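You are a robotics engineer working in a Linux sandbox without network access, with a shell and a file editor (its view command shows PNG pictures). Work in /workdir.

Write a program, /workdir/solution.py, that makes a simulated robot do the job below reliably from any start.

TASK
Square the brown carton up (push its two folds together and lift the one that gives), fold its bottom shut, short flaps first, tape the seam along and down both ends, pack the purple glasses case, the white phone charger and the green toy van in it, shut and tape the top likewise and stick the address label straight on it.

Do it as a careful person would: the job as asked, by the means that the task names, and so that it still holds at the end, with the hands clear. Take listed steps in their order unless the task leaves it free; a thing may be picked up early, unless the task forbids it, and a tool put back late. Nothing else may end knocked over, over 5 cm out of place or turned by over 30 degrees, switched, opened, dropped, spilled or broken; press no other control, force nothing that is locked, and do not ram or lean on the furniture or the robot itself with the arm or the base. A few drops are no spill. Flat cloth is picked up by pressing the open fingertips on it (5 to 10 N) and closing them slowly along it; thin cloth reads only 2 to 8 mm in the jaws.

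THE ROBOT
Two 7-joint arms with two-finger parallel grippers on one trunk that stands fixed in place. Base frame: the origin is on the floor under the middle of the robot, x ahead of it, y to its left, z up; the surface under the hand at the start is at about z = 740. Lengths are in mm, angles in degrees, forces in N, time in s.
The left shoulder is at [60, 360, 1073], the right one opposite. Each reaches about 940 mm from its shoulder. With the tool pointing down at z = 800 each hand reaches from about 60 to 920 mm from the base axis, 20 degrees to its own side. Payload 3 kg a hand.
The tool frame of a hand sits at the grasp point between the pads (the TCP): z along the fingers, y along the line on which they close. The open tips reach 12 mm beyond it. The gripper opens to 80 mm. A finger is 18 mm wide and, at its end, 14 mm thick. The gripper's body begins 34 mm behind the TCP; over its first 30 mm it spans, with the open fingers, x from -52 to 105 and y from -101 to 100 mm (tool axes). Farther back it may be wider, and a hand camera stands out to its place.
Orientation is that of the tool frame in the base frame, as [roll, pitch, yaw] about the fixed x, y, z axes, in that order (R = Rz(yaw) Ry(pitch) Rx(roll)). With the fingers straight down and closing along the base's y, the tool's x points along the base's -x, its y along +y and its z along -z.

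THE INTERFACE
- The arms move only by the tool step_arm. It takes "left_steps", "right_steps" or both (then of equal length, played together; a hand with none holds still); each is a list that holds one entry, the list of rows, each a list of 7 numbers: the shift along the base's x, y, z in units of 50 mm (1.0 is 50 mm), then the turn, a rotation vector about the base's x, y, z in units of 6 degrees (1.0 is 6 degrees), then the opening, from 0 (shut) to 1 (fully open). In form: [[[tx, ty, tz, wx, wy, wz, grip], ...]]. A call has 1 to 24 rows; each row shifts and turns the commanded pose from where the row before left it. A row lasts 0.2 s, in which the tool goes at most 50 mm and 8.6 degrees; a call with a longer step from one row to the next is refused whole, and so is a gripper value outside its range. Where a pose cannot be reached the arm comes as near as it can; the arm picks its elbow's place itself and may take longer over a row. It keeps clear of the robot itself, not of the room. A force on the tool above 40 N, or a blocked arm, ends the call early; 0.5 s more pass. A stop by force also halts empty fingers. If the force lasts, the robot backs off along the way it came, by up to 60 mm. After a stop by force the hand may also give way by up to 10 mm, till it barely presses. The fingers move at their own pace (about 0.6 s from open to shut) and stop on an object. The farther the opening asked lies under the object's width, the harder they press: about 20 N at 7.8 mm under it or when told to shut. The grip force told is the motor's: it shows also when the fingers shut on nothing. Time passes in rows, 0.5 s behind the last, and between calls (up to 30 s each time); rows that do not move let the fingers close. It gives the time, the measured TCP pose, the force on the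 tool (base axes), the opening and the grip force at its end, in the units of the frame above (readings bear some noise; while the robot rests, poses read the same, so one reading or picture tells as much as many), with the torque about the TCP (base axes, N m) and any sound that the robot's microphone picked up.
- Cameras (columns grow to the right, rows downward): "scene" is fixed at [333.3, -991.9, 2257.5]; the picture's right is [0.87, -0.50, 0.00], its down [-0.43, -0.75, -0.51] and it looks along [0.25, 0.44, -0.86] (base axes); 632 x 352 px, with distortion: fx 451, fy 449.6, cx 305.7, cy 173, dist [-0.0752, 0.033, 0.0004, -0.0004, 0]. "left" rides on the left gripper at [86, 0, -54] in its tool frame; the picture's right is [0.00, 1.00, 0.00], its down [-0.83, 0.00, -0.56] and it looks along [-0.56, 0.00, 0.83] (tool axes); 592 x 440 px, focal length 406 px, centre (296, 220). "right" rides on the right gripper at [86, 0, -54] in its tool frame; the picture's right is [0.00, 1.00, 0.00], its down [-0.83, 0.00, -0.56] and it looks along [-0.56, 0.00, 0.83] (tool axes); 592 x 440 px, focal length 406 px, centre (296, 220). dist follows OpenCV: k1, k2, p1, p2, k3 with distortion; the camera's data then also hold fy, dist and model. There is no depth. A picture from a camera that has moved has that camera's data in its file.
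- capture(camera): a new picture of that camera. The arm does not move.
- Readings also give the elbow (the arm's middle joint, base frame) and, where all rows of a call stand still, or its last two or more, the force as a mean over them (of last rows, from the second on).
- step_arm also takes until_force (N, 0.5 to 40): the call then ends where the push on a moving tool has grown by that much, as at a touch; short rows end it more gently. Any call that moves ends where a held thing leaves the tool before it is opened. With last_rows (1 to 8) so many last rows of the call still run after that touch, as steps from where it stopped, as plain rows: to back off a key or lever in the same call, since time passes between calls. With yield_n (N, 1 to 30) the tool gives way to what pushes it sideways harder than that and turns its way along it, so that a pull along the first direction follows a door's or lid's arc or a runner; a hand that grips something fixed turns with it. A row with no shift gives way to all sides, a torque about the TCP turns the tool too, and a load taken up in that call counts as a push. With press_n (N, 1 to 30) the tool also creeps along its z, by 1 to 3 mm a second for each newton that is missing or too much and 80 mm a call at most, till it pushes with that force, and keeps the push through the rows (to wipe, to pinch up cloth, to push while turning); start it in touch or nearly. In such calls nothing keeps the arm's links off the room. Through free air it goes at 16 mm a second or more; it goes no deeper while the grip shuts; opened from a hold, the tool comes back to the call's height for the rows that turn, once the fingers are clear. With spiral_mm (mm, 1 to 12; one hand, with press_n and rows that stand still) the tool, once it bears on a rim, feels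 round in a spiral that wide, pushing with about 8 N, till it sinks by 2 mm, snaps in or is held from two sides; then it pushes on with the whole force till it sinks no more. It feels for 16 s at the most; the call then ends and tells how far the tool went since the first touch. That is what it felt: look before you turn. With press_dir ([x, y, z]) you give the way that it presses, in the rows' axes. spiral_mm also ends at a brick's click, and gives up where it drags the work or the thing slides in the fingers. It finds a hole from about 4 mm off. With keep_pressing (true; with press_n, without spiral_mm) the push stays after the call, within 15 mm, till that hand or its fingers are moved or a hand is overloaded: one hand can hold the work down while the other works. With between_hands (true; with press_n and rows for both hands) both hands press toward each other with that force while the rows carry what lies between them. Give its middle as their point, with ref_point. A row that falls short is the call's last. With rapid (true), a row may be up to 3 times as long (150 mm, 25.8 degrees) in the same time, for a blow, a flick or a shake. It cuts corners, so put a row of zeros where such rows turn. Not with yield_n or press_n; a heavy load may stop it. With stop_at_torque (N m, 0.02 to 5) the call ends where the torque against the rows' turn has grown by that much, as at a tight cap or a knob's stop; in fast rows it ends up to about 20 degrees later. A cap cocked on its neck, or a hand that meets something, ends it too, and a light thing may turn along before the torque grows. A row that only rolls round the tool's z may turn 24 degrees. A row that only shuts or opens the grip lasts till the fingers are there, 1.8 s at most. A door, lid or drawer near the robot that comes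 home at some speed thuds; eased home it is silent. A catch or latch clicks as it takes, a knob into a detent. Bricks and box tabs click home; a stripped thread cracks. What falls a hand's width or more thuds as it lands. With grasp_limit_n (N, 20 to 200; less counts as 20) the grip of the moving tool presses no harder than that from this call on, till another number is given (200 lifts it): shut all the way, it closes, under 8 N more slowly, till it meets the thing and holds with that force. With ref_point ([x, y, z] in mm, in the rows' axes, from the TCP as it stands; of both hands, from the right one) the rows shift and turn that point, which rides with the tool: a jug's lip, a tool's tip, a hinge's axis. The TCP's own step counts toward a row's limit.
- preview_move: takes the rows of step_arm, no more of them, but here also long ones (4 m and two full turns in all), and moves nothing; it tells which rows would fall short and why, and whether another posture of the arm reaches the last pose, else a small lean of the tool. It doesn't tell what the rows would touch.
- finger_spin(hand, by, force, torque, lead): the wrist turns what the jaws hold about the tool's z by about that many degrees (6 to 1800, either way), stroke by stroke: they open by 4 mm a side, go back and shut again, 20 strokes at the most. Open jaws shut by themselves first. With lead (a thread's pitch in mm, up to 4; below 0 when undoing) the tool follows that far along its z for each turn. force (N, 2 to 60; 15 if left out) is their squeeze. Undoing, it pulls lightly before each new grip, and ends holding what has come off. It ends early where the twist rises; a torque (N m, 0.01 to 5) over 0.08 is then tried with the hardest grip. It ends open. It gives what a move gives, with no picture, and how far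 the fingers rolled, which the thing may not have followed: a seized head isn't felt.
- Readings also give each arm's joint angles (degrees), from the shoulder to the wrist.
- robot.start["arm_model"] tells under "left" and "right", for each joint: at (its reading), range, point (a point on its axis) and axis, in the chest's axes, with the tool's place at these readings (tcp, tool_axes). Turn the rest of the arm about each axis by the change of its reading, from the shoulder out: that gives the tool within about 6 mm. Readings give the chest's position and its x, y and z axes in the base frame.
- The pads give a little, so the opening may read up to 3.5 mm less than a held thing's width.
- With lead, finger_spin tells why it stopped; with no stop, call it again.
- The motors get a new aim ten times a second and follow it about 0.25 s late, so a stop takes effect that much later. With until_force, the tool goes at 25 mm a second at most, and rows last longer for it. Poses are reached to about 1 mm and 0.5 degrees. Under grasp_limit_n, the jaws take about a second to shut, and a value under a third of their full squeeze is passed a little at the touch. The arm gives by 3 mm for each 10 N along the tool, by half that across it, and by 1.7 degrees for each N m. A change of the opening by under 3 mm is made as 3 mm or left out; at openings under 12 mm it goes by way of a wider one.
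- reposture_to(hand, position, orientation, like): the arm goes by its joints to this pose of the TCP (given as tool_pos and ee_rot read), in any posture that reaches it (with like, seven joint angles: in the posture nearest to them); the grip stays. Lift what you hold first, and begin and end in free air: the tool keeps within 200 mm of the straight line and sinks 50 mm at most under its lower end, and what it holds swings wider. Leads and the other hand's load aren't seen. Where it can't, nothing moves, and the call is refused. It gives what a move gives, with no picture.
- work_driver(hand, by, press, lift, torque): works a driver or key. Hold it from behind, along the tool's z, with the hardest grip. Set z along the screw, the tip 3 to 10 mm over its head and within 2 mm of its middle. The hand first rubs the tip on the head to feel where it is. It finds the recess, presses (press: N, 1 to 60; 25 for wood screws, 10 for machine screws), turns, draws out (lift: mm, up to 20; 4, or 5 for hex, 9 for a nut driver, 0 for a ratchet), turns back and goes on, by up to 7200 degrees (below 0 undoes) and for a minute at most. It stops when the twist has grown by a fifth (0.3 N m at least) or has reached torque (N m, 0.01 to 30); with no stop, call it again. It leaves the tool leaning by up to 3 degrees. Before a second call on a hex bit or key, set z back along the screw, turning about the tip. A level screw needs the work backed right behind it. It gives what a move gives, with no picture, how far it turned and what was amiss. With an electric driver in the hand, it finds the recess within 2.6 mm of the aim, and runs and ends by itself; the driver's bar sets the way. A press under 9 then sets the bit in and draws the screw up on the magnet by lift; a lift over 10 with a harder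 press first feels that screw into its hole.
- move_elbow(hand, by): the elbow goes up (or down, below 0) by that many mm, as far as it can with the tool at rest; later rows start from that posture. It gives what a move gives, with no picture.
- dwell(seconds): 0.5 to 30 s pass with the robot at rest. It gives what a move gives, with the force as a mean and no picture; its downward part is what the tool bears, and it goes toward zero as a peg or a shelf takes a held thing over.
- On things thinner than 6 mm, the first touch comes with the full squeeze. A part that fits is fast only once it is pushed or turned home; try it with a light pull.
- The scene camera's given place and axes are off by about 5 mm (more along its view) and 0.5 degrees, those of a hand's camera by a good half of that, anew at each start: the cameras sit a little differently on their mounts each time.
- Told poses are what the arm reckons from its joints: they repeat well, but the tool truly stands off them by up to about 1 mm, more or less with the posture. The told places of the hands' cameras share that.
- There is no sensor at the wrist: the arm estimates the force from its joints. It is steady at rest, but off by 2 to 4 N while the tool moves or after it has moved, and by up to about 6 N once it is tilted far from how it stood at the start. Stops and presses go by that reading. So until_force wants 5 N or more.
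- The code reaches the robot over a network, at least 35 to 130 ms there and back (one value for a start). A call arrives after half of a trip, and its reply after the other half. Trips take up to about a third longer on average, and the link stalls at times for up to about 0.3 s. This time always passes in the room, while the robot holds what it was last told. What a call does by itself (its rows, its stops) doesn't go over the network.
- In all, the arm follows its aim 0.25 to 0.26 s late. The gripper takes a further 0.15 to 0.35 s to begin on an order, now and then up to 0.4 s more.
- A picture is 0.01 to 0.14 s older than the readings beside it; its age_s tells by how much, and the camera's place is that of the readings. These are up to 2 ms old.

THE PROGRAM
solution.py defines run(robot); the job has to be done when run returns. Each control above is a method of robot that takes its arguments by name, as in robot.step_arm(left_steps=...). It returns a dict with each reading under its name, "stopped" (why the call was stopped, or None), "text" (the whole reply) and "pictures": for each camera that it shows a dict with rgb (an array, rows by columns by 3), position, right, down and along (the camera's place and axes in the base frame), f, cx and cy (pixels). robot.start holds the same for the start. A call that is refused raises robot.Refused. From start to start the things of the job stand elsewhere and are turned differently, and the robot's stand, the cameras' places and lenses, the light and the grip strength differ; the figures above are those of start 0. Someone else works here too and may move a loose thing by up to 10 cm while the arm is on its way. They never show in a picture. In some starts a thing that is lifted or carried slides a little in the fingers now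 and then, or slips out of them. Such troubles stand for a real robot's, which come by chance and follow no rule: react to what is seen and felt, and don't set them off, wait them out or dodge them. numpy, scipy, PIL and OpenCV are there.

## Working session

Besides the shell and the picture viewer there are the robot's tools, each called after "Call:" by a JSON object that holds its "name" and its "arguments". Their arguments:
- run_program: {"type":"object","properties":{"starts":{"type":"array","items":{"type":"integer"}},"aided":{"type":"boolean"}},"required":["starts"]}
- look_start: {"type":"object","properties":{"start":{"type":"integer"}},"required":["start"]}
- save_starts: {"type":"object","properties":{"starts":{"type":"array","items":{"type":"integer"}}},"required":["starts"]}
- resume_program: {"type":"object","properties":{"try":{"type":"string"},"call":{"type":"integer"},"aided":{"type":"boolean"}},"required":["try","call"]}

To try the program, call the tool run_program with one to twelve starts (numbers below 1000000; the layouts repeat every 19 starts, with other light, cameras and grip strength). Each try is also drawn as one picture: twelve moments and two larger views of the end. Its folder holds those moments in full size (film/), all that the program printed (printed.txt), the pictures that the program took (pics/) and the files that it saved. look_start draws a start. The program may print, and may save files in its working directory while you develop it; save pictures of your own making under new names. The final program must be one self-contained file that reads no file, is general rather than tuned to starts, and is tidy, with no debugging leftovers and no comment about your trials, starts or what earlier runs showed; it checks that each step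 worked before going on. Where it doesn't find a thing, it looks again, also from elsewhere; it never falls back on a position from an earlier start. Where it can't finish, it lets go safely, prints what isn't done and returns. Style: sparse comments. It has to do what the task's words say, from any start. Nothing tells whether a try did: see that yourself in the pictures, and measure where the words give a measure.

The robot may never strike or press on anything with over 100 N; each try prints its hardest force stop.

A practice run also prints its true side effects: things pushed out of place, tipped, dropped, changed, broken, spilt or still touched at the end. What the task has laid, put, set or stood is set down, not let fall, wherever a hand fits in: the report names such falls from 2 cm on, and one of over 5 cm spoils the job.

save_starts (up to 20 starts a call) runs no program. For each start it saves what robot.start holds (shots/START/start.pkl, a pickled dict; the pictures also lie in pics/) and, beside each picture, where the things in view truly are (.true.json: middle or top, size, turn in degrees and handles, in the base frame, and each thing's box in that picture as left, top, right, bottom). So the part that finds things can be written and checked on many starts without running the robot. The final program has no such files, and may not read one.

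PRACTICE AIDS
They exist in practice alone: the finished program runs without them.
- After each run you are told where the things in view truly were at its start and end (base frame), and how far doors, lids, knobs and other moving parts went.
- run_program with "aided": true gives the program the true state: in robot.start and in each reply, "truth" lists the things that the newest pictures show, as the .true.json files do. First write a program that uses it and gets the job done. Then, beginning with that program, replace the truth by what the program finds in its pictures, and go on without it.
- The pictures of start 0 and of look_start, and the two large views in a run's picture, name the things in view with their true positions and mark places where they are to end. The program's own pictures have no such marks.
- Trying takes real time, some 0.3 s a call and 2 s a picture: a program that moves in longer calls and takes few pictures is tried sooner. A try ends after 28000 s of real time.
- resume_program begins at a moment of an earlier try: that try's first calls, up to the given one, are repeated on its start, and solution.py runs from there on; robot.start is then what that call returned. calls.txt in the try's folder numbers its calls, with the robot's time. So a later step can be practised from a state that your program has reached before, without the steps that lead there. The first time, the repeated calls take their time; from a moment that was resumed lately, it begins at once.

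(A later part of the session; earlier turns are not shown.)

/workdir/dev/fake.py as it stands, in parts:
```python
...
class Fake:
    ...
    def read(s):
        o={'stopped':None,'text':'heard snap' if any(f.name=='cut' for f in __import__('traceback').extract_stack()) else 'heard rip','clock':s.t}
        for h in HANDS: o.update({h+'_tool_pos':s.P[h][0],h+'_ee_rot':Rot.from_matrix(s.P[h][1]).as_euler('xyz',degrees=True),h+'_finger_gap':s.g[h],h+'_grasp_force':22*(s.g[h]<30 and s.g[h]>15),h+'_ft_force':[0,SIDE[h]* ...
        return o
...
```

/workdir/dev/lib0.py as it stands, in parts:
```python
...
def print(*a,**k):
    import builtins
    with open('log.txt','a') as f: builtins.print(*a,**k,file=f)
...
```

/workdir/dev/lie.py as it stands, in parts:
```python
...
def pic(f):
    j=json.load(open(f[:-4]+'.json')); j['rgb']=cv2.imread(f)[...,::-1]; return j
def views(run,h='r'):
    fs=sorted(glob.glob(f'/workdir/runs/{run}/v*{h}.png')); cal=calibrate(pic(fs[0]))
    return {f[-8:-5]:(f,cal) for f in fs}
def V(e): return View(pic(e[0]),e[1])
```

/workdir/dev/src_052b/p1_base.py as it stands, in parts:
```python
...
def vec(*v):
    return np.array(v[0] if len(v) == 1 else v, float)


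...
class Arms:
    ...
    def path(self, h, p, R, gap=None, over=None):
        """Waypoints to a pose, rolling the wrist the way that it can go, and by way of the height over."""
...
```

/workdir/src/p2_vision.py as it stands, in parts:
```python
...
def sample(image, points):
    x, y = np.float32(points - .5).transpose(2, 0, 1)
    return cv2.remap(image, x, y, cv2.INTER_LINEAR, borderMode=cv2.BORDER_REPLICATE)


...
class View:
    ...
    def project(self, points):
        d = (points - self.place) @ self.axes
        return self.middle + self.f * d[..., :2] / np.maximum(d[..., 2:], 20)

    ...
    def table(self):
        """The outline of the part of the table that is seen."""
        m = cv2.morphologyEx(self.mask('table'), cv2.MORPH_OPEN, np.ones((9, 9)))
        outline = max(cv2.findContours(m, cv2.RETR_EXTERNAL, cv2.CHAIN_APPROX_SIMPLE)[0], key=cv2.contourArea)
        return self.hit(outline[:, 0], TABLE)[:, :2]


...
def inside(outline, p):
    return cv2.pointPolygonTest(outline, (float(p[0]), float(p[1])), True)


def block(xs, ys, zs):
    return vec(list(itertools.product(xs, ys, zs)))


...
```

```bash
cd /workdir; ls runs/053_start170/ | head -60; sed -n 1,36p runs/053_start170/log.txt | cut -c1-170; cat dev/mm.py; cat dev/lie.py
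```

```text
calls.txt
film
film.png
log.txt
pics
printed.txt
solution.py
st_clear_table.pkl
st_survey.pkl
v002l.json
v002l.png
v003r.json
v003r.png
v005l.json
v005l.png
v006r.json
v006r.png
v008l.json
v008l.png
v009r.json
v009r.png
v011l.json
v011l.png
v012r.json
v012r.png
v014l.json
v014l.png
v024l.json
v024l.png
v026l.json
v026l.png
v027r.json
v027r.png
v029l.json
v029l.png
v030r.json
v030r.png
v032l.json
v032l.png
v033r.json
v033r.png
v035l.json
v035l.png
v037l.json
v037l.png
v038r.json
v038r.png
v040l.json
v040l.png
v041r.json
v041r.png
v043l.json
v043l.png
v044r.json
v044r.png
v046l.json
v046l.png
v048l.json
v048l.png
v049r.json
== survey
1 t2 look_from:123 L 536,110,1176 F-1,1,-0 g80.0/0 q22,-5,5,108,0,76,27 R 536,-430,1176 F0,0,1 g80.0/0 q-2,-15,-6,119,-2,76,-7 |  
   see carton 0.94 [ 720.5 -348.9  -80.9    2.3] true |  0.5s
   see tape gun 0.99 [ 864.3 -652.8  153. ] true |  0.1s
   see label 0.85 [889.5  64.6  -0.2] true ([892.0, 64.0, 815.0], -90.0, 0) 0.1s
   see glasses case 0.84 [761.2 -32.1  20.4] true ([759.0, -34.0, 758.0], 22.0, 0) 0.1s
   see toy van 0.89 [734.1 140.7  64.7] true ([735.0, 140.0, 759.0], 68.0, 0) 0.1s
   see charger 0.00 None true ([594.0, -55.0, 754.0], 34.0, 0) 0.0s
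4 t5 look_from:123 L 536,110,1176 F-1,1,-0 g80.0/0 q22,-5,5,108,0,76,27 R 536,-430,1176 F0,0,1 g80.0/0 q-2,-15,-6,119,-2,76,-7 |  
   see charger 0.00 None true ([594.0, -55.0, 754.0], 34.0, 0) 0.0s
7 t7 look_from:123 L 600,-40,1100 F-0,0,-0 g80.0/0 q29,22,10,85,-4,74,39 R 600,-600,1100 F1,-2,1 g80.0/0 q-9,6,-15,106,2,68,-25 | @666,-356,747 bf-80 
   see charger 0.18 [584.3 -61.8 157. ] true ([594.0, -55.0, 754.0], 34.0, 0) 0.1s
10 t10 look_from:123 L 600,271,1100 F-1,-0,-1 g80.0/0 q11,-1,-2,116,0,66,9 R 600,-249,1100 F1,1,1 g80.0/0 q9,-1,3,115,0,66,12 | @666,-356,747 bf-80 
   see charger 0.76 [601.5 -61.2 124.3] true ([594.0, -55.0, 754.0], 34.0, 0) 0.1s
== done survey call 12 real 10:01:18 site [ 670. -130.    0.] edge 582
== clear_table
13 t14 look_from:123 L 708,-51,890 F-0,-0,0 g80.0/0 q34,47,0,76,-13,50,62 | @666,-356,747 bf-80 
   see glasses case 0.95 [758.9 -33.6  22.3] true ([759.0, -34.0, 758.0], 22.0, 0) 0.0s
15 t16 pick:239 L 741,-41,830 F-1,-0,1 g75.0/0 q32,59,-0,65,-12,50,62 | @666,-356,747 bf-80 
DROPS gun
16 t19 take:201 L 752,-35,770 F-1,0,0 g75.0/0 q32,68,-1,58,-12,48,61 | @666,-356,747 bf-80 
17 t21 take:203 L 752,-35,770 F-0,-0,0 g54.1/36 q32,67,-1,58,-12,48,61 | @666,-356,747 bf-80 
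18 t22 take:207 L 741,-40,823 F-0,-0,-2 g54.1/36 q32,59,-1,65,-12,49,62 | @666,-356,747 bf-80 
19 t26 put:217 L 802,274,823 F-1,0,-0 g54.1/36 q-10,51,20,85,-11,37,-35 | @666,-356,747 bf-80 
20 t27 lower:192 L 810,266,780 F-1,-1,-0 g54.1/36 q-8,58,18,80,-12,36,-35 | @666,-356,747 bf-80 
21 t28 lower:193 L 810,266,769 F1,-1,1 g54.1/36 q-8,59,18,79,-12,36,-35 | @666,-356,747 bf-80 stopped in row 4 (left hand): the force on the tool changed by as much as wa
22 t31 release:224 L 802,274,823 F-0,0,1 g75.0/0 q-10,51,20,85,-11,38,-36 | @666,-356,747 bf-80 
23 t34 look_from:123 L 596,-56,898 F0,1,0 g80.0/0 q22,41,21,85,-18,66,-7 | @666,-356,747 bf-80 
   see charger 0.03 [500.4 -53.9 155.1] true ([594.0, -55.0, 754.0], 34.0, 0) 0.0s
25 t38 look_from:123 L 535,110,1176 F0,-1,-1 g80.0/0 q12,-5,16,108,1,76,27 R 536,-430,1176 F1,0,0 g80.0/0 q0,-15,-8,119,-2,75,-7 |  
   see charger 0.00 [530.8 -46.5 150.4] true ([594.0, -55.0, 754.0], 34.0, 0) 0.0s
28 t40 look_from:123 L 599,-40,1100 F-0,0,-0 g80.0/0 q20,22,20,85,-8,74,41 R 600,-600,1100 F0,1,0 g80.0/0 q-8,7,-17,106,2,68,-25 | @666,-356,747 bf-80 
   see charger 0.15 [585.5 -60.   18.8] true ([594.0, -55.0, 754.0], 34.0, 0) 0.1s
31 t43 look_from:123 L 599,271,1100 F-1,0,-0 g80.0/0 q1,-1,8,116,-0,66,10 R 600,-249,1100 F1,-0,1 g80.0/0 q10,-1,2,115,0,66,12 | @666,-356,747 bf-80 
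   see charger 0.79 [601.8 -61.1 122.8] true ([594.0, -55.0, 754.0], 34.0, 0) 0.1s
34 t46 look_from:123 L 597,-54,898 F-0,1,1 g80.0/0 q21,41,22,85,-19,67,-9 | @666,-356,747 bf-80 
import sys,glob,os
from PIL import Image,ImageDraw
# usage: mm.py cols scale glob...
os.path.exists("/workdir/pics/m.png") and os.remove("/workdir/pics/m.png")
cols=int(sys.argv[1]); sc=float(sys.argv[2]); fs=[]
for n in sys.argv[3:]: fs+=sorted(glob.glob(f'/workdir/runs/{n}.png'))
ims=[Image.open(f).convert('RGB') for f in fs]
w=int(max(i.width for i in ims)*sc); h=int(max(i.height for i in ims)*sc)
M=Image.new('RGB',(w*cols,h*((len(ims)+cols-1)//cols)))
for j,(f,im) in enumerate(zip(fs,ims)):
    im=im.resize((int(im.width*sc),int(im.height*sc)),Image.LANCZOS); ImageDraw.Draw(im).text((3,3),f[14:-4].replace('start',''),fill=(255,255,0))
    M.paste(im,(w*(j%cols),h*(j//cols)))
M.save('/workdir/pics/m.png'); print(len(ims),M.size)
import sys,glob,json,cv2,numpy as np
src=''.join(open(f'/workdir/src/{p}.py').read() for p in ('p1_base','p2_vision','p3_plan','p4_job')); exec(src)
def pic(f):
    j=json.load(open(f[:-4]+'.json')); j['rgb']=cv2.imread(f)[...,::-1]; return j
def views(run,h='r'):
    fs=sorted(glob.glob(f'/workdir/runs/{run}/v*{h}.png')); cal=calibrate(pic(fs[0]))
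    return {f[-8:-5]:(f,cal) for f in fs}
def V(e): return View(pic(e[0]),e[1])
```

```bash
cd /workdir; python3 dev/mm.py 3 0.8 053_start170/v002l 053_start170/v008l 053_start170/v011l 053_start170/v012r 053_start170/v024l 053_start170/v014l
```

```text
6 (1419, 704)
```

View /workdir/pics/m.png

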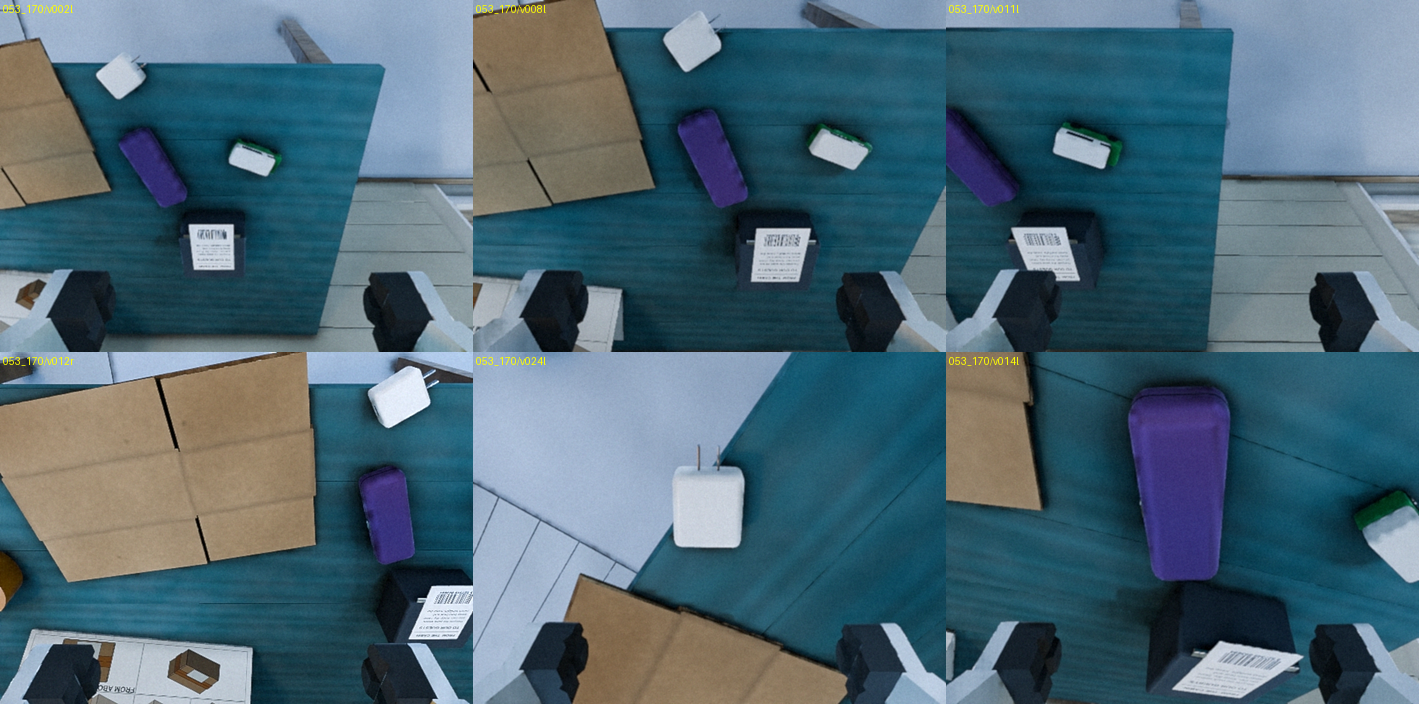

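```bash
cd /workdir; cat > dev/t_floor.py <<'E'
exec(open('/workdir/dev/lie.py').read())
import os
for run in sorted(glob.glob('/workdir/runs/05[013]_start*')):
    r=os.path.basename(run)
    try: vs=views(r,'l')
    except Exception as e: continue
    k=sorted(vs)[0]; v=V(vs[k]); T=pic(vs[k][0])['truth']
    if 'white phone charger' not in T: continue
    c=vec(T['white phone charger']['centre'])
    def hsv(P):
        px=v.project(P)[None]; return [np.median(sample(ch,px)) for ch in v.hsv],[np.percentile(sample(v.hsv[1],px),q) for q in (5,95)], np.median(sample(v.rgb,px)[0],0)
    a=hsv(block(range(-12,13,3),range(-12,13,3),(14,))+c)
    tab=cv2.convexHull(np.float32(v.table())); e=next((x for x in range(400,800) if inside(tab,(x,50))>0),0)
    b=hsv(block(range(e-50,e-15,5),range(-60,200,10),(740,)))
    f=lambda a:'h%3.0f s%.2f(%.2f-%.2f) v%.2f b/r%.2f'%(a[0][0],a[0][1],*a[1],a[0][2],a[2][2]/a[2][0])
    print(r[-3:],'%2d'%(int(r.split('start')[1])%19),'ch',c[:2],f(a),'| floor e',e,f(b))
E
python3 dev/t_floor.py
```

```text
119  5 ch [605. 162.] h191 s0.39(0.37-0.39) v1.07 b/r1.62 | floor e 543 h225 s0.05(0.04-0.06) v2.13 b/r1.06
115  1 ch [724. 218.] h 21 s0.10(0.10-0.11) v3.02 b/r0.90 | floor e 529 h219 s0.10(0.05-0.16) v2.31 b/r1.11
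116  2 ch [628.  61.] h 23 s0.06(0.06-0.07) v2.33 b/r0.93 | floor e 533 h227 s0.07(0.05-0.10) v1.94 b/r1.08
118  4 ch [663. 118.] h 22 s0.04(0.04-0.05) v2.14 b/r0.96 | floor e 538 h227 s0.06(0.04-0.09) v1.88 b/r1.06
119  5 ch [586.  60.] h 30 s0.08(0.08-0.08) v1.96 b/r0.92 | floor e 538 h231 s0.04(0.03-0.06) v1.70 b/r1.05
120  6 ch [687.  76.] h 18 s0.05(0.04-0.05) v2.38 b/r0.95 | floor e 536 h231 s0.06(0.05-0.11) v2.11 b/r1.06
123  9 ch [598. 195.] h 20 s0.06(0.06-0.06) v2.34 b/r0.94 | floor e 533 h227 s0.06(0.04-0.09) v2.01 b/r1.06
124 10 ch [675. 161.] h 36 s0.07(0.06-0.08) v1.95 b/r0.93 | floor e 534 h225 s0.06(0.03-0.11) v1.74 b/r1.06
125 11 ch [619. 171.] h 20 s0.05(0.04-0.05) v1.94 b/r0.95 | floor e 534 h230 s0.05(0.03-0.06) v1.74 b/r1.05
129 15 ch [695.  33.] h 24 s0.05(0.04-0.05) v2.06 b/r0.95 | floor e 536 h226 s0.06(0.04-0.11) v1.85 b/r1.06
130 16 ch [638. 228.] h 26 s0.07(0.06-0.07) v2.26 b/r0.93 | floor e 537 h225 s0.05(0.03-0.09) v1.94 b/r1.05
136  3 ch [627.  19.] h 21 s0.06(0.05-0.06) v2.02 b/r0.94 | floor e 534 h225 s0.06(0.04-0.09) v1.82 b/r1.06
147 14 ch [753. 244.] h 22 s0.12(0.12-0.12) v2.52 b/r0.88 | floor e 581 h219 s0.10(0.06-0.42) v1.93 b/r1.11
164 12 ch [681.  92.] h 20 s0.05(0.04-0.05) v2.26 b/r0.95 | floor e 535 h224 s0.06(0.04-0.13) v1.94 b/r1.06
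165 13 ch [743. 290.] h 24 s0.12(0.12-0.13) v2.99 b/r0.88 | floor e 536 h222 s0.08(0.06-0.12) v2.31 b/r1.09
166 14 ch [753. 244.] h 20 s0.06(0.06-0.06) v2.06 b/r0.94 | floor e 583 h223 s0.07(0.05-0.41) v1.72 b/r1.07
167 15 ch [695.  33.] h 23 s0.03(0.03-0.04) v2.04 b/r0.97 | floor e 540 h229 s0.05(0.04-0.07) v1.87 b/r1.06
168 16 ch [638. 228.] h 20 s0.08(0.07-0.09) v2.33 b/r0.92 | floor e 533 h224 s0.06(0.03-0.11) v1.96 b/r1.06
169 17 ch [680. -72.] h 25 s0.05(0.05-0.05) v2.02 b/r0.95 | floor e 537 h227 s0.05(0.04-0.11) v1.77 b/r1.06
170 18 ch [594. -55.] h 21 s0.10(0.09-0.11) v2.58 b/r0.90 | floor e 581 h219 s0.09(0.05-0.15) v2.03 b/r1.10
171  0 ch [649.  32.] h 24 s0.07(0.06-0.08) v2.32 b/r0.93 | floor e 534 h223 s0.07(0.04-0.12) v1.97 b/r1.08
172  1 ch [724. 218.] h 22 s0.08(0.07-0.08) v2.51 b/r0.92 | floor e 533 h221 s0.07(0.04-0.12) v1.89 b/r1.07
173  2 ch [628.  61.] h 23 s0.07(0.06-0.07) v1.99 b/r0.93 | floor e 537 h224 s0.06(0.04-0.11) v1.70 b/r1.07
174  3 ch [627.  19.] h 21 s0.09(0.08-0.10) v2.40 b/r0.91 | floor e 533 h220 s0.08(0.05-0.17) v1.95 b/r1.08
175  4 ch [663. 119.] h 25 s0.04(0.04-0.05) v2.13 b/r0.96 | floor e 534 h226 s0.06(0.04-0.10) v1.84 b/r1.06
```

```bash
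cd /workdir; cp -r src dev/src_053; cat /tmp/ed.py; dev/lg 053_start166 tape_bottom | grep -n "spot \|DROP\|FAILED\|OWN" | head -40 | cut -c1-200
```

```text
def sub(f,*pairs):
    p=f'/workdir/src/{f}.py'; s=open(p).read()
    for a,b in pairs:
        assert s.count(a)==1,(f,a,s.count(a)); s=s.replace(a,b)
    open(p,'w').write(s)
7:OWN FLIP
21:   spot 0 [ 784.  -574.7   -0.8] centre [ 749.9 -583.2  769. ] true [[757.0, -580.0, 769.0], 0.0, 0]
40:   spot 180 [ 781.5 -625.2   -0.9] centre [ 747.7 -615.6  767.4] true [[746.0, -613.0, 767.0], -2.0, 175]
52:   spot 180 [ 723.3 -568.5   -0. ] centre [ 689.4 -559.5  767.4] true [[688.0, -558.0, 767.0], -1.0, 174]
64:   spot 180 [ 726.7 -568.9    0.7] centre [ 692.6 -560.3  767.4] true [[691.0, -559.0, 767.0], 0.0, 174]
76:   spot 180 [ 727.  -568.5    1.5] centre [ 692.8 -560.3  767.4] true [[692.0, -560.0, 767.0], 1.0, 174]
88:   spot 180 [ 727.3 -570.6    1.7] centre [ 693.  -562.6  767.4] true [[691.0, -560.0, 767.0], 2.0, 174]
100:   spot 180 [ 725.2 -569.7    2.1] centre [ 690.9 -561.9  767.4] true [[690.0, -560.0, 767.0], 2.0, 174]
112:   spot 180 [ 727.6 -569.4    2.3] centre [ 693.2 -561.8  767.4] true [[692.0, -560.0, 767.0], 2.0, 174]
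124:   spot 180 [ 725.9 -568.9    2.8] centre [ 691.5 -561.6  767.4] true [[691.0, -560.0, 767.0], 3.0, 174]
131:FAILED the tape gun could not be laid ready again
142:   spot 180 [ 730.5 -570.8    3. ] centre [ 696.1 -563.6  767.4] true [[692.0, -562.0, 767.0], 3.0, 174]
154:   spot 180 [ 724.4 -569.1    3.2] centre [ 689.9 -562.   767.4] true [[689.0, -560.0, 767.0], 3.0, 175]
166:   spot 180 [ 726.6 -568.9    3.4] centre [ 692.2 -561.9  767.4] true [[691.0, -560.0, 767.0], 3.0, 174]
178:   spot 180 [ 726.8 -568.5    3.7] centre [ 692.3 -561.7  767.4] true [[692.0, -560.0, 767.0], 4.0, 174]
190:   spot 180 [ 728.2 -568.7    4.4] centre [ 693.6 -562.4  767.4] true [[692.0, -561.0, 767.0], 4.0, 174]
202:   spot 180 [ 725.8 -569.8    4.6] centre [ 691.2 -563.6  767.4] true [[689.0, -562.0, 767.0], 4.0, 175]
214:   spot 180 [ 727.2 -570.     4.8] centre [ 692.6 -563.9  767.4] true [[691.0, -562.0, 767.0], 5.0, 174]
226:   spot 180 [ 725.2 -571.6    5.1] centre [ 690.5 -565.6  767.4] true [[690.0, -564.0, 767.0], 5.0, 174]
233:FAILED the tape gun could not be laid ready again
244:   spot 180 [ 728.4 -570.3    5.8] centre [ 693.7 -564.8  767.4] true [[690.0, -563.0, 767.0], 6.0, 174]
256:   spot 180 [ 722.7 -568.5    5.2] centre [ 688.  -562.7  767.4] true [[688.0, -560.0, 767.0], 5.0, 174]
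268:   spot 180 [ 727.9 -567.6    5. ] centre [ 693.2 -561.6  767.4] true [[692.0, -560.0, 767.0], 5.0, 174]
280:   spot 180 [ 727.4 -569.     5. ] centre [ 692.8 -563.   767.4] true [[691.0, -561.0, 767.0], 5.0, 175]
292:   spot 180 [ 725.4 -569.5    4.9] centre [ 690.8 -563.4  767.4] true [[690.0, -561.0, 767.0], 5.0, 174]
304:   spot 180 [ 726.6 -571.8    4.4] centre [ 692.1 -565.5  767.4] true [[690.0, -563.0, 767.0], 4.0, 175]
316:   spot 180 [ 725.4 -571.9    4. ] centre [ 690.9 -565.3  767.4] true [[690.0, -563.0, 767.0], 4.0, 174]
328:   spot 180 [ 725.8 -572.4    3.9] centre [ 691.3 -565.7  767.4] true [[691.0, -564.0, 767.0], 4.0, 174]
335:FAILED the tape gun could not be laid ready again
346:   spot 180 [ 727.5 -573.9    3.8] centre [ 693.  -567.1  767.4] true [[691.0, -565.0, 767.0], 4.0, 174]
358:   spot 180 [ 727.  -567.5    4. ] centre [ 692.5 -560.9  767.4] true [[691.0, -559.0, 767.0], 4.0, 174]
370:   spot 180 [ 727.3 -567.     4.3] centre [ 692.7 -560.6  767.4] true [[691.0, -559.0, 767.0], 4.0, 174]
382:   spot 180 [ 726.1 -566.1    5.3] centre [ 691.4 -560.2  767.4] true [[690.0, -559.0, 767.0], 5.0, 174]
394:   spot 180 [ 726.7 -567.     5.5] centre [ 692.  -561.3  767.4] true [[691.0, -559.0, 767.0], 5.0, 174]
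406:   spot 180 [ 727.3 -568.4    5.9] centre [ 692.5 -562.9  767.4] true [[691.0, -562.0, 767.0], 5.0, 175]
418:   spot 180 [ 725.8 -569.8    5.8] centre [ 691.1 -564.3  767.4] true [[690.0, -562.0, 767.0], 6.0, 174]
430:   spot 180 [ 728.5 -568.8    6.3] centre [ 693.7 -563.6  767.4] true [[692.0, -562.0, 767.0], 6.0, 174]
437:FAILED the tape gun could not be laid ready again
448:   spot 180 [ 726.7 -570.9    6.4] centre [ 691.9 -565.8  767.4] true [[690.0, -563.0, 767.0], 6.0, 174]
460:   spot 180 [ 727.4 -566.4    6.8] centre [ 692.6 -561.5  767.4] true [[690.0, -560.0, 767.0], 6.0, 174]
```

```bash
cd /workdir; for s in 167 169 172 173 174; do dev/lg 053_start$s tape_bottom | grep -n "^#\|spot \|DROP\|FAILED\|OWN\|left the" | head -30 | cut -c1-180; done
```

```text
1:# 053_start167
1:# 053_start169
7:OWN FLIP
20:   spot 0 [ 737.9 -644.4    0.2] centre [ 704.  -653.5  769. ] true [[708.0, -655.0, 769.0], 0.0, 0]
39:   spot 180 [ 735.2 -688.9    1. ] centre [ 701.  -680.5  767.4] true [[698.0, -685.0, 767.0], -1.0, 176]
44:137 t318 flip_gun:673 R 588,-664,834 F2,0,0 g19.2/0 |bbf53 fbf48 @650,-207,927 bf0 stopped in row 10 (right hand): the held thing left the tool; the commanded pose is now the me
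46:FAILED stopped in row 10 (right hand): the held thing left the tool; the commanded pose is now the measured one
57:   spot 180 [ 737.7 -676.3    4.2] centre [ 703.2 -669.8  767.4] true [[701.0, -673.0, 767.0], 3.0, 176]
76:   spot 0 [ 718.1 -624.9    3.6] centre [ 684.7 -636.   769. ] true [[688.0, -637.0, 769.0], 4.0, 0]
93:DROPPED right gap 0.0
94:FAILED the held thing left the tool (own drop)
105:   spot 0 [ 612.1 -447.1  306.7] centre [ 584.6 -425.2  769. ] true [[586.0, -432.0, 769.0], -53.0, 0]
118:   spot 0 [ 744.2 -643.2    0.3] centre [ 710.3 -652.4  769. ] true [[715.0, -655.0, 769.0], 0.0, 0]
135:DROPPED right gap 0.0
136:FAILED the held thing left the tool (own drop)
150:FAILED the tape gun is not to be seen
164:FAILED the tape gun is not to be seen
178:FAILED the tape gun is not to be seen
1:# 053_start172
26:DROPPED right gap 22.0
27:FAILED own drop: still held
43:   spot 0 [ 838.6 -573.2   32.1] centre [ 814.5 -598.9  769. ] true [[816.0, -596.0, 769.0], 33.0, 0]
45:FAILED right hand out of reach, approached as far as the arm can: row 16 (row 16: joint 7 at its end (1 is at the shoulder); short by 9.0 mm and 6.0 degrees)
56:   spot 0 [ 838.9 -574.3   31.6] centre [ 814.7 -599.8  769. ] true [[816.0, -596.0, 769.0], 33.0, 0]
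58:FAILED right hand out of reach, approached as far as the arm can: row 16 (row 16: joint 7 at its end (1 is at the shoulder); short by 10.0 mm and 6.0 degrees)
69:   spot 0 [ 838.7 -573.7   32. ] centre [ 814.6 -599.4  769. ] true [[816.0, -596.0, 769.0], 33.0, 0]
71:FAILED right hand out of reach, approached as far as the arm can: row 16 (row 16: joint 7 at its end (1 is at the shoulder); short by 10.0 mm and 6.0 degrees)
82:   spot 0 [ 838.9 -573.4   32. ] centre [ 814.9 -599.1  769. ] true [[816.0, -596.0, 769.0], 33.0, 0]
84:FAILED right hand out of reach, approached as far as the arm can: row 16 (row 16: joint 7 at its end (1 is at the shoulder); short by 9.0 mm and 6.0 degrees)
95:   spot 0 [ 839.6 -573.8   31.6] centre [ 815.4 -599.3  769. ] true [[816.0, -596.0, 769.0], 33.0, 0]
97:FAILED right hand out of reach, approached as far as the arm can: row 16 (row 16: joint 7 at its end (1 is at the shoulder); short by 10.0 mm and 6.0 degrees)
1:# 053_start173
1:# 053_start174
7:OWN FLIP
20:   spot 0 [ 716.3 -572.9   -0.6] centre [ 682.2 -581.6  769. ] true [None, None, None]
39:   spot 180 [ 709.  -623.1  360.5] centre [ 674.9 -614.4  767.4] true [[675.0, -616.0, 767.0], -1.0, 176]
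47:FAILED right hand out of reach, approached as far as the arm can: row 7 (row 7: joint 1, 5 at its end (1 is at the shoulder); short by 14.0 mm and 8.0 degrees)
58:   spot 180 [ 655.2 -566.1    1.8] centre [ 621.  -558.2  767.4] true [[623.0, -560.0, 767.0], 1.0, 174]
60:FAILED right hand out of reach, approached as far as the arm can: row 16 (row 16: the arm would meet the robot's body; short by 9.0 mm and 0.0 degrees)
71:   spot 180 [ 654.8 -567.4    1.3] centre [ 620.6 -559.1  767.4] true [[623.0, -560.0, 767.0], 1.0, 174]
73:FAILED right hand out of reach, approached as far as the arm can: row 16 (row 16: the arm would meet the robot's body; short by 11.0 mm and 0.0 degrees)
84:   spot 180 [ 656.  -567.     1.5] centre [ 621.8 -558.9  767.4] true [[623.0, -560.0, 767.0], 1.0, 174]
86:FAILED right hand out of reach, approached as far as the arm can: row 16 (row 16: the arm would meet the robot's body; short by 8.0 mm and 0.0 degrees)
97:   spot 180 [ 654.3 -569.6    0.3] centre [ 620.3 -560.7  767.4] true [[623.0, -560.0, 767.0], 1.0, 174]
105:FAILED right hand out of reach, approached as far as the arm can: row 6 (row 6: joint 1, 5 at its end (1 is at the shoulder); short by 5.0 mm and 0.0 degrees)
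116:   spot 180 [ 656.9 -567.8    1.7] centre [ 622.6 -559.8  767.4] true [[624.0, -561.0, 767.0], 0.0, 174]
118:FAILED right hand out of reach, approached as far as the arm can: row 16 (row 16: the arm would meet the robot's body; short by 7.0 mm and 0.0 degrees)
```

```bash
cd /workdir; dev/lg 053_start166 tape_bottom q | sed -n 7,64p | cut -c1-150; echo; dev/lg 053_start174 tape_bottom q | sed -n 20,62p | cut -c1-170
```

```text
OWN FLIP
85 t192 seize_gun:638 R 810,-518,1060 F-1,-1,2 g59.8/0 q-22,47,21,52,-16,82,-168 |bbf53 fbf48 @670,-132,927 bf-6 
86 t194 seize_gun:638 R 809,-518,839 F0,0,0 g59.8/0 q-25,58,21,66,-21,59,-187 |bbf53 fbf48 @670,-132,927 bf-6 
87 t197 take:201 R 809,-518,770 F-1,1,2 g59.8/0 q-24,66,20,63,-22,55,-187 |bbf53 fbf48 @670,-132,927 bf-6 
88 t200 take:203 R 809,-518,770 F0,-1,0 g22.0/31 q-24,66,20,62,-22,55,-187 |bbf53 fbf48 @670,-132,927 bf-6 
89 t201 take:207 R 809,-518,769 F0,0,1 g22.0/31 q-24,66,20,62,-22,55,-187 |bbf53 fbf48 @670,-132,927 bf-6 
90 t206 drag_gun:653 R 679,-599,771 F0,0,0 g22.0/32 q-39,47,20,98,-23,38,-188 |bbf53 fbf48 @670,-132,927 bf-6 
91 t207 drag_gun:653 R 678,-598,771 F0,0,1 g22.0/31 q-39,47,19,98,-23,38,-187 |bbf53 fbf48 @670,-132,927 bf-6 
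92 t210 release:224 R 678,-597,901 F0,0,0 g59.8/0 q-43,33,25,101,-18,50,-190 |bbf53 fbf48 @670,-132,927 bf-6 
93 t216 look_from:123 R 570,-464,1154 F0,0,0 g80.1/0 q-37,-8,24,115,3,72,-52 |bbf53 fbf48 @670,-132,927 bf-6 
94 t218 look_from:123 R 541,-429,1168 F0,0,1 g80.1/0 q-41,-16,30,119,8,75,-14 |bbf53 fbf48 @670,-132,927 bf-6 
   see handle 0.86 [ 669.  -600.5    1.6] true |bbf53 fbf48 @670,-132,927 bf-6 0.1s
96 t220 look_from:123 R 470,-600,1119 F0,1,1 g80.1/0 q-47,-15,16,127,4,67,-34 |bbf53 fbf48 @670,-132,927 bf-6 
98 t223 look_from:123 R 671,-800,1119 F0,1,1 g80.1/0 q-44,46,19,44,-14,91,-121 |bbf53 fbf48 @670,-132,927 bf-6 
   spot 0 [ 784.  -574.7   -0.8] centre [ 749.9 -583.2  769. ] true [[757.0, -580.0, 769.0], 0.0, 0]
100 t228 seize_gun:638 R 618,-598,840 F0,0,2 g59.8/0 q-52,34,30,114,-26,39,-185 |bbf53 fbf48 @670,-132,927 bf-6 
101 t231 take:201 R 618,-598,769 F-1,1,1 g59.8/0 q-49,42,25,112,-31,33,-182 |bbf53 fbf48 @670,-132,927 bf-6 
102 t234 take:203 R 618,-598,769 F-1,1,1 g22.0/31 q-49,42,25,112,-31,33,-182 |bbf53 fbf48 @670,-132,927 bf-6 
103 t234 take:207 R 618,-598,769 F-1,1,1 g22.0/31 q-49,42,25,112,-31,33,-182 |bbf53 fbf48 @670,-132,927 bf-6 
104 t240 flip_gun:673 R 727,-600,1037 F-1,0,-4 g22.0/18 q-44,35,34,79,-20,72,-188 |bbf53 fbf48 @670,-132,927 bf-6 
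105 t241 flip_gun:673 R 748,-601,1079 F-1,0,-4 g22.0/19 q-41,39,33,67,-20,80,-189 |bbf53 fbf48 @670,-132,927 bf-6 
106 t247 flip_gun:674 R 748,-600,1078 F0,0,-3 g22.0/19 q-26,35,11,67,-7,78,-55 |bbf53 fbf48 @670,-132,927 bf-6 
107 t250 flip_gun:674 R 818,-602,1079 F0,1,-6 g22.0/19 q-38,31,25,96,20,9,-39 |bbf53 fbf48 @670,-132,927 bf-6 
108 t256 flip_gun:677 R 622,-599,889 F1,0,0 g22.0/19 q-32,21,9,124,7,21,-29 |bbf53 fbf48 @670,-132,927 bf-6 
109 t258 flip_gun:677 R 594,-598,794 F0,-1,0 g22.0/19 q-27,32,2,121,0,25,-23 |bbf53 fbf48 @670,-132,927 bf-6 
110 t259 lower:192 R 594,-598,777 F-1,0,2 g22.0/18 q-26,34,2,120,-1,23,-23 |bbf53 fbf48 @670,-132,927 bf-6 
111 t260 lower:193 R 594,-599,766 F1,0,0 g22.0/19 q-26,36,2,120,-1,22,-23 |bbf53 fbf48 @670,-132,927 bf-6 TOUCH
112 t264 release:224 R 588,-598,895 F0,0,0 g59.8/0 q-27,18,2,123,0,36,-24 |bbf53 fbf48 @670,-132,927 bf-6 
113 t265 flip_gun:681 R 588,-598,896 F0,0,0 g59.8/0 q-27,18,2,123,0,36,-24 |bbf53 fbf48 @670,-132,927 bf-6 
114 t268 look_from:123 R 540,-430,1170 F0,0,1 g80.1/0 q-18,-14,9,119,2,75,-10 |bbf53 fbf48 @670,-132,927 bf-6 
   see handle 0.87 [ 654.5 -596.8   -3.8] true |bbf53 fbf48 @670,-132,927 bf-6 0.1s
116 t270 look_from:123 R 455,-597,1120 F1,0,1 g80.1/0 q-29,-17,-2,130,-1,67,-31 |bbf53 fbf48 @670,-132,927 bf-6 
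118 t273 look_from:123 R 655,-797,1120 F0,0,1 g80.1/0 q-35,39,-2,54,1,87,-127 |bbf53 fbf48 @670,-132,927 bf-6 
   spot 180 [ 781.5 -625.2   -0.9] centre [ 747.7 -615.6  767.4] true [[746.0, -613.0, 767.0], -2.0, 175]
120 t281 seize_gun:638 R 554,-594,803 F-1,-1,0 g59.8/0 q-115,90,63,126,-158,18,-122 |bbf53 fbf48 @670,-132,927 bf-6 
121 t284 take:201 R 614,-595,766 F-1,-1,-1 g59.8/0 q-104,97,63,114,-158,18,-123 |bbf53 fbf48 @670,-132,927 bf-6 
122 t287 take:203 R 614,-595,766 F-2,-1,0 g22.0/32 q-104,96,63,114,-158,18,-123 |bbf53 fbf48 @670,-132,927 bf-6 
123 t288 take:207 R 614,-595,766 F-2,-2,0 g22.0/31 q-104,96,63,114,-158,18,-123 |bbf53 fbf48 @670,-132,927 bf-6 
124 t293 drag_gun:653 R 559,-541,769 F-2,-2,-1 g22.0/31 q-115,98,60,129,-164,25,-124 |bbf53 fbf48 @670,-132,927 bf-6 
125 t297 release:224 R 449,-539,836 F0,0,-1 g59.8/0 q-135,85,61,149,-161,20,-125 |bbf53 fbf48 @670,-132,927 bf-6 
126 t302 look_from:123 R 516,-459,1152 F0,1,0 g80.1/0 q-130,14,135,118,-38,91,-32 |bbf53 fbf48 @670,-132,927 bf-6 
127 t305 look_from:123 R 541,-430,1171 F-1,-1,1 g80.1/0 q-134,21,133,118,-15,77,4 |bbf53 fbf48 @670,-132,927 bf-6 
   see handle 0.79 [ 598.7 -541.7   -1.3] true |bbf53 fbf48 @670,-132,927 bf-6 0.1s
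129 t307 look_from:123 R 400,-542,1120 F0,0,1 g80.1/0 q-145,52,131,139,-36,83,5 |bbf53 fbf48 @670,-132,927 bf-6 
131 t310 look_from:123 R 600,-742,1120 F0,0,1 g80.1/0 q-89,54,88,82,-54,94,-97 |bbf53 fbf48 @670,-132,927 bf-6 
   spot 180 [ 723.3 -568.5   -0. ] centre [ 689.4 -559.5  767.4] true [[688.0, -558.0, 767.0], -1.0, 174]
133 t317 seize_gun:638 R 496,-542,804 F0,-1,-1 g59.8/0 q-127,94,59,140,-160,23,-129 |bbf53 fbf48 @670,-132,927 bf-6 
134 t320 take:201 R 556,-542,767 F-1,0,0 g59.8/0 q-115,99,60,129,-164,23,-125 |bbf53 fbf48 @670,-132,927 bf-6 
135 t322 take:203 R 556,-542,767 F-2,0,0 g22.0/31 q-115,99,60,129,-164,24,-125 |bbf53 fbf48 @670,-132,927 bf-6 
136 t323 take:207 R 556,-542,767 F-2,0,0 g22.0/31 q-115,99,60,129,-164,24,-125 |bbf53 fbf48 @670,-132,927 bf-6 
137 t326 drag_gun:653 R 559,-543,768 F-2,-1,0 g22.0/31 q-115,99,60,128,-163,24,-125 |bbf53 fbf48 @670,-132,927 bf-6 
138 t330 release:224 R 450,-544,838 F-1,0,-1 g59.8/0 q-134,83,61,148,-160,18,-124 |bbf53 fbf48 @670,-132,927 bf-6 
139 t336 look_from:123 R 518,-461,1152 F0,1,1 g80.1/0 q-124,16,130,118,-40,92,-31 |bbf53 fbf48 @670,-132,927 bf-6 
140 t338 look_from:123 R 543,-431,1171 F-1,0,0 g80.1/0 q-130,22,129,118,-17,78,6 |bbf53 fbf48 @670,-132,927 bf-6 
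   see handle 0.79 [ 600.4 -542.3   -1.6] true |bbf53 fbf48 @670,-132,927 bf-6 0.1s
142 t340 look_from:123 R 404,-544,1121 F0,1,1 g80.1/0 q-144,51,130,138,-37,82,5 |bbf53 fbf48 @670,-132,927 bf-6 
144 t343 look_from:123 R 604,-744,1121 F0,1,0 g80.1/0 q-88,54,87,80,-54,94,-98 |bbf53 fbf48 @670,-132,927 bf-6 
   spot 180 [ 726.7 -568.9    0.7] centre [ 692.6 -560.3  767.4] true [[691.0, -559.0, 767.0], 0.0, 174]

   spot 0 [ 716.3 -572.9   -0.6] centre [ 682.2 -581.6  769. ] true [None, None, None]
128 t288 seize_gun:638 R 549,-597,839 F0,0,-2 g60.1/0 q-84,39,57,125,-51,44,-172 |bbf53 fbf47 @650,-132,927 bf0 
129 t291 take:201 R 549,-597,770 F-2,1,-2 g60.1/0 q-77,46,47,122,-59,38,-167 |bbf53 fbf47 @650,-132,927 bf0 
130 t293 take:203 R 549,-597,770 F-2,1,-2 g22.0/34 q-77,46,48,122,-59,38,-167 |bbf53 fbf47 @650,-132,927 bf0 
131 t294 take:207 R 548,-597,770 F-2,0,-2 g22.0/34 q-77,46,48,122,-59,39,-167 |bbf53 fbf47 @650,-132,927 bf0 
132 t300 flip_gun:673 R 659,-599,1040 F-1,1,-6 g22.0/21 q-76,37,68,97,-36,71,-180 |bbf53 fbf47 @650,-132,927 bf0 
133 t301 flip_gun:673 R 678,-599,1079 F-1,-1,-7 g22.0/20 q-71,37,66,88,-35,77,-181 |bbf53 fbf47 @650,-132,927 bf0 
134 t306 flip_gun:674 R 680,-598,1080 F-1,0,-5 g22.0/20 q-56,26,43,90,-19,72,-49 |bbf53 fbf47 @650,-132,927 bf0 
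135 t310 flip_gun:674 R 749,-600,1080 F-1,1,-6 g22.0/20 q-66,27,51,113,0,3,-27 |bbf53 fbf47 @650,-132,927 bf0 
136 t316 flip_gun:677 R 553,-597,892 F1,0,-2 g22.0/20 q-66,16,37,137,-8,17,-23 |bbf53 fbf47 @650,-132,927 bf0 
137 t318 flip_gun:677 R 525,-598,795 F-2,2,-2 g22.0/20 q-53,27,22,133,-24,21,-10 |bbf53 fbf47 @650,-132,927 bf0 
138 t318 lower:192 R 526,-598,778 F-1,0,-3 g22.0/20 q-51,30,20,132,-26,19,-8 |bbf53 fbf47 @650,-132,927 bf0 
139 t320 lower:193 R 526,-598,763 F-2,1,-2 g22.0/21 q-49,32,18,131,-28,18,-7 |bbf53 fbf47 @650,-132,927 bf0 
140 t323 release:224 R 518,-598,891 F0,0,-2 g60.1/0 q-61,12,32,136,-10,31,-20 |bbf53 fbf47 @650,-132,927 bf0 
141 t324 flip_gun:681 R 518,-598,891 F0,0,-3 g60.1/0 q-61,12,32,136,-10,31,-20 |bbf53 fbf47 @650,-132,927 bf0 
142 t327 look_from:123 R 541,-429,1169 F-1,0,-2 g79.9/0 q-57,-19,43,119,13,76,-19 |bbf53 fbf47 @650,-132,927 bf0 
   see handle 0.86 [ 584.  -597.   178.1] true |bbf53 fbf47 @650,-132,927 bf0 0.1s
144 t329 look_from:123 R 385,-597,1120 F0,0,-4 g79.9/0 q-62,-30,22,139,12,70,-47 |bbf53 fbf47 @650,-132,927 bf0 
146 t333 look_from:123 R 585,-797,1119 F-2,-1,-1 g79.9/0 q-58,25,23,79,-10,78,-124 |bbf53 fbf47 @650,-132,927 bf0 
   spot 180 [ 709.  -623.1  360.5] centre [ 674.9 -614.4  767.4] true [[675.0, -616.0, 767.0], -1.0, 176]
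148 t340 seize_gun:638 R 481,-598,803 F-1,1,-3 g60.1/0 q-130,92,58,135,-150,15,-141 |bbf53 fbf47 @650,-132,927 bf0 
149 t344 take:201 R 541,-597,766 F1,1,-3 g60.1/0 q-119,99,59,124,-154,16,-137 |bbf53 fbf47 @650,-132,927 bf0 
150 t346 take:203 R 541,-598,766 F1,0,-2 g22.0/34 q-119,99,59,124,-154,17,-137 |bbf53 fbf47 @650,-132,927 bf0 
151 t347 take:207 R 541,-598,766 F0,0,-2 g22.0/34 q-119,99,59,124,-154,16,-137 |bbf53 fbf47 @650,-132,927 bf0 
152 t351 drag_gun:653 R 489,-544,768 F0,2,-4 g22.0/34 q-128,97,55,137,-164,20,-131 |bbf53 fbf47 @650,-132,927 bf0 
153 t354 release:224 R 379,-545,837 F0,1,-4 g60.1/0 q-148,80,56,154,-158,11,-136 |bbf53 fbf47 @650,-132,927 bf0 
154 t357 look_from:123 R 402,-558,1099 F1,1,-4 g60.1/0 q-164,44,120,144,-164,-18,-64 |bbf53 fbf47 @650,-132,927 bf0 right hand out of reach, approached as far as the arm 
FAILED right hand out of reach, approached as far as the arm can: row 7 (row 7: joint 1, 5 at its end (1 is at the shoulder); short by 14.0 mm and 8.0 degrees)
158 t359 release:224 R 402,-558,1099 F1,1,-4 g79.9/0 q-164,44,120,145,-164,-18,-64 |bbf53 fbf47 @650,-132,927 bf0 right hand out of reach, approached as far as the arm ca
159 t360 let_go:967 R 402,-558,1100 F0,2,-4 g79.9/0 q-164,44,121,144,-164,-18,-64 |bbf53 fbf47 @650,-132,927 bf0 
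160 t370 let_go:970 R 536,-490,1176 F0,0,-2 g79.9/0 q-18,-12,3,117,1,76,-16 |bbf53 fbf47 @650,-132,927 bf0 
161 t372 release:224 L 622,15,1222 F0,0,-1 g79.9/0 q20,24,18,63,-11,96,-54 |bbf53 fbf47 @650,-132,927 bf0 
162 t373 let_go:967 L 622,15,1222 F0,0,-1 g79.9/0 q20,24,18,63,-11,96,-54 |bbf53 fbf47 @650,-132,927 bf0 
163 t376 let_go:970 L 536,170,1176 F1,0,0 g79.9/0 q20,-9,2,113,0,76,22 |bbf53 fbf47 @650,-132,927 bf0 
164 t377 look_from:123 R 540,-430,1169 F0,0,-2 g79.9/0 q-15,-14,6,119,2,75,-10 |bbf53 fbf47 @650,-132,927 bf0 
   see handle 0.85 [ 518.3 -540.1   -1.9] true |bbf53 fbf47 @650,-132,927 bf0 0.1s
166 t380 look_from:123 R 319,-540,1120 F-1,2,-4 g79.9/0 q-24,-46,-9,151,-7,74,-28 |bbf53 fbf47 @650,-132,927 bf0 
168 t383 look_from:123 R 520,-740,1120 F-1,1,-3 g79.9/0 q-10,8,-32,103,5,71,-133 |bbf53 fbf47 @650,-132,927 bf0 
   spot 180 [ 655.2 -566.1    1.8] centre [ 621.  -558.2  767.4] true [[623.0, -560.0, 767.0], 1.0, 174]
170 t389 seize_gun:638 R 430,-548,984 F0,1,-3 g60.1/0 q37,-34,-91,172,-38,-27,-207 |bbf53 fbf47 @650,-132,927 bf0 right hand out of reach, approached as far as the arm ca
FAILED right hand out of reach, approached as far as the arm can: row 16 (row 16: the arm would meet the robot's body; short by 9.0 mm and 0.0 degrees)
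174 t393 release:224 R 411,-569,1016 F0,2,-3 g79.9/0 q21,-44,-82,172,-46,-13,-204 |bbf53 fbf47 @650,-132,927 bf0 
175 t394 let_go:967 R 411,-569,1100 F2,1,-3 g79.9/0 q14,-64,-69,167,-59,11,-186 |bbf53 fbf47 @650,-132,927 bf0 
```

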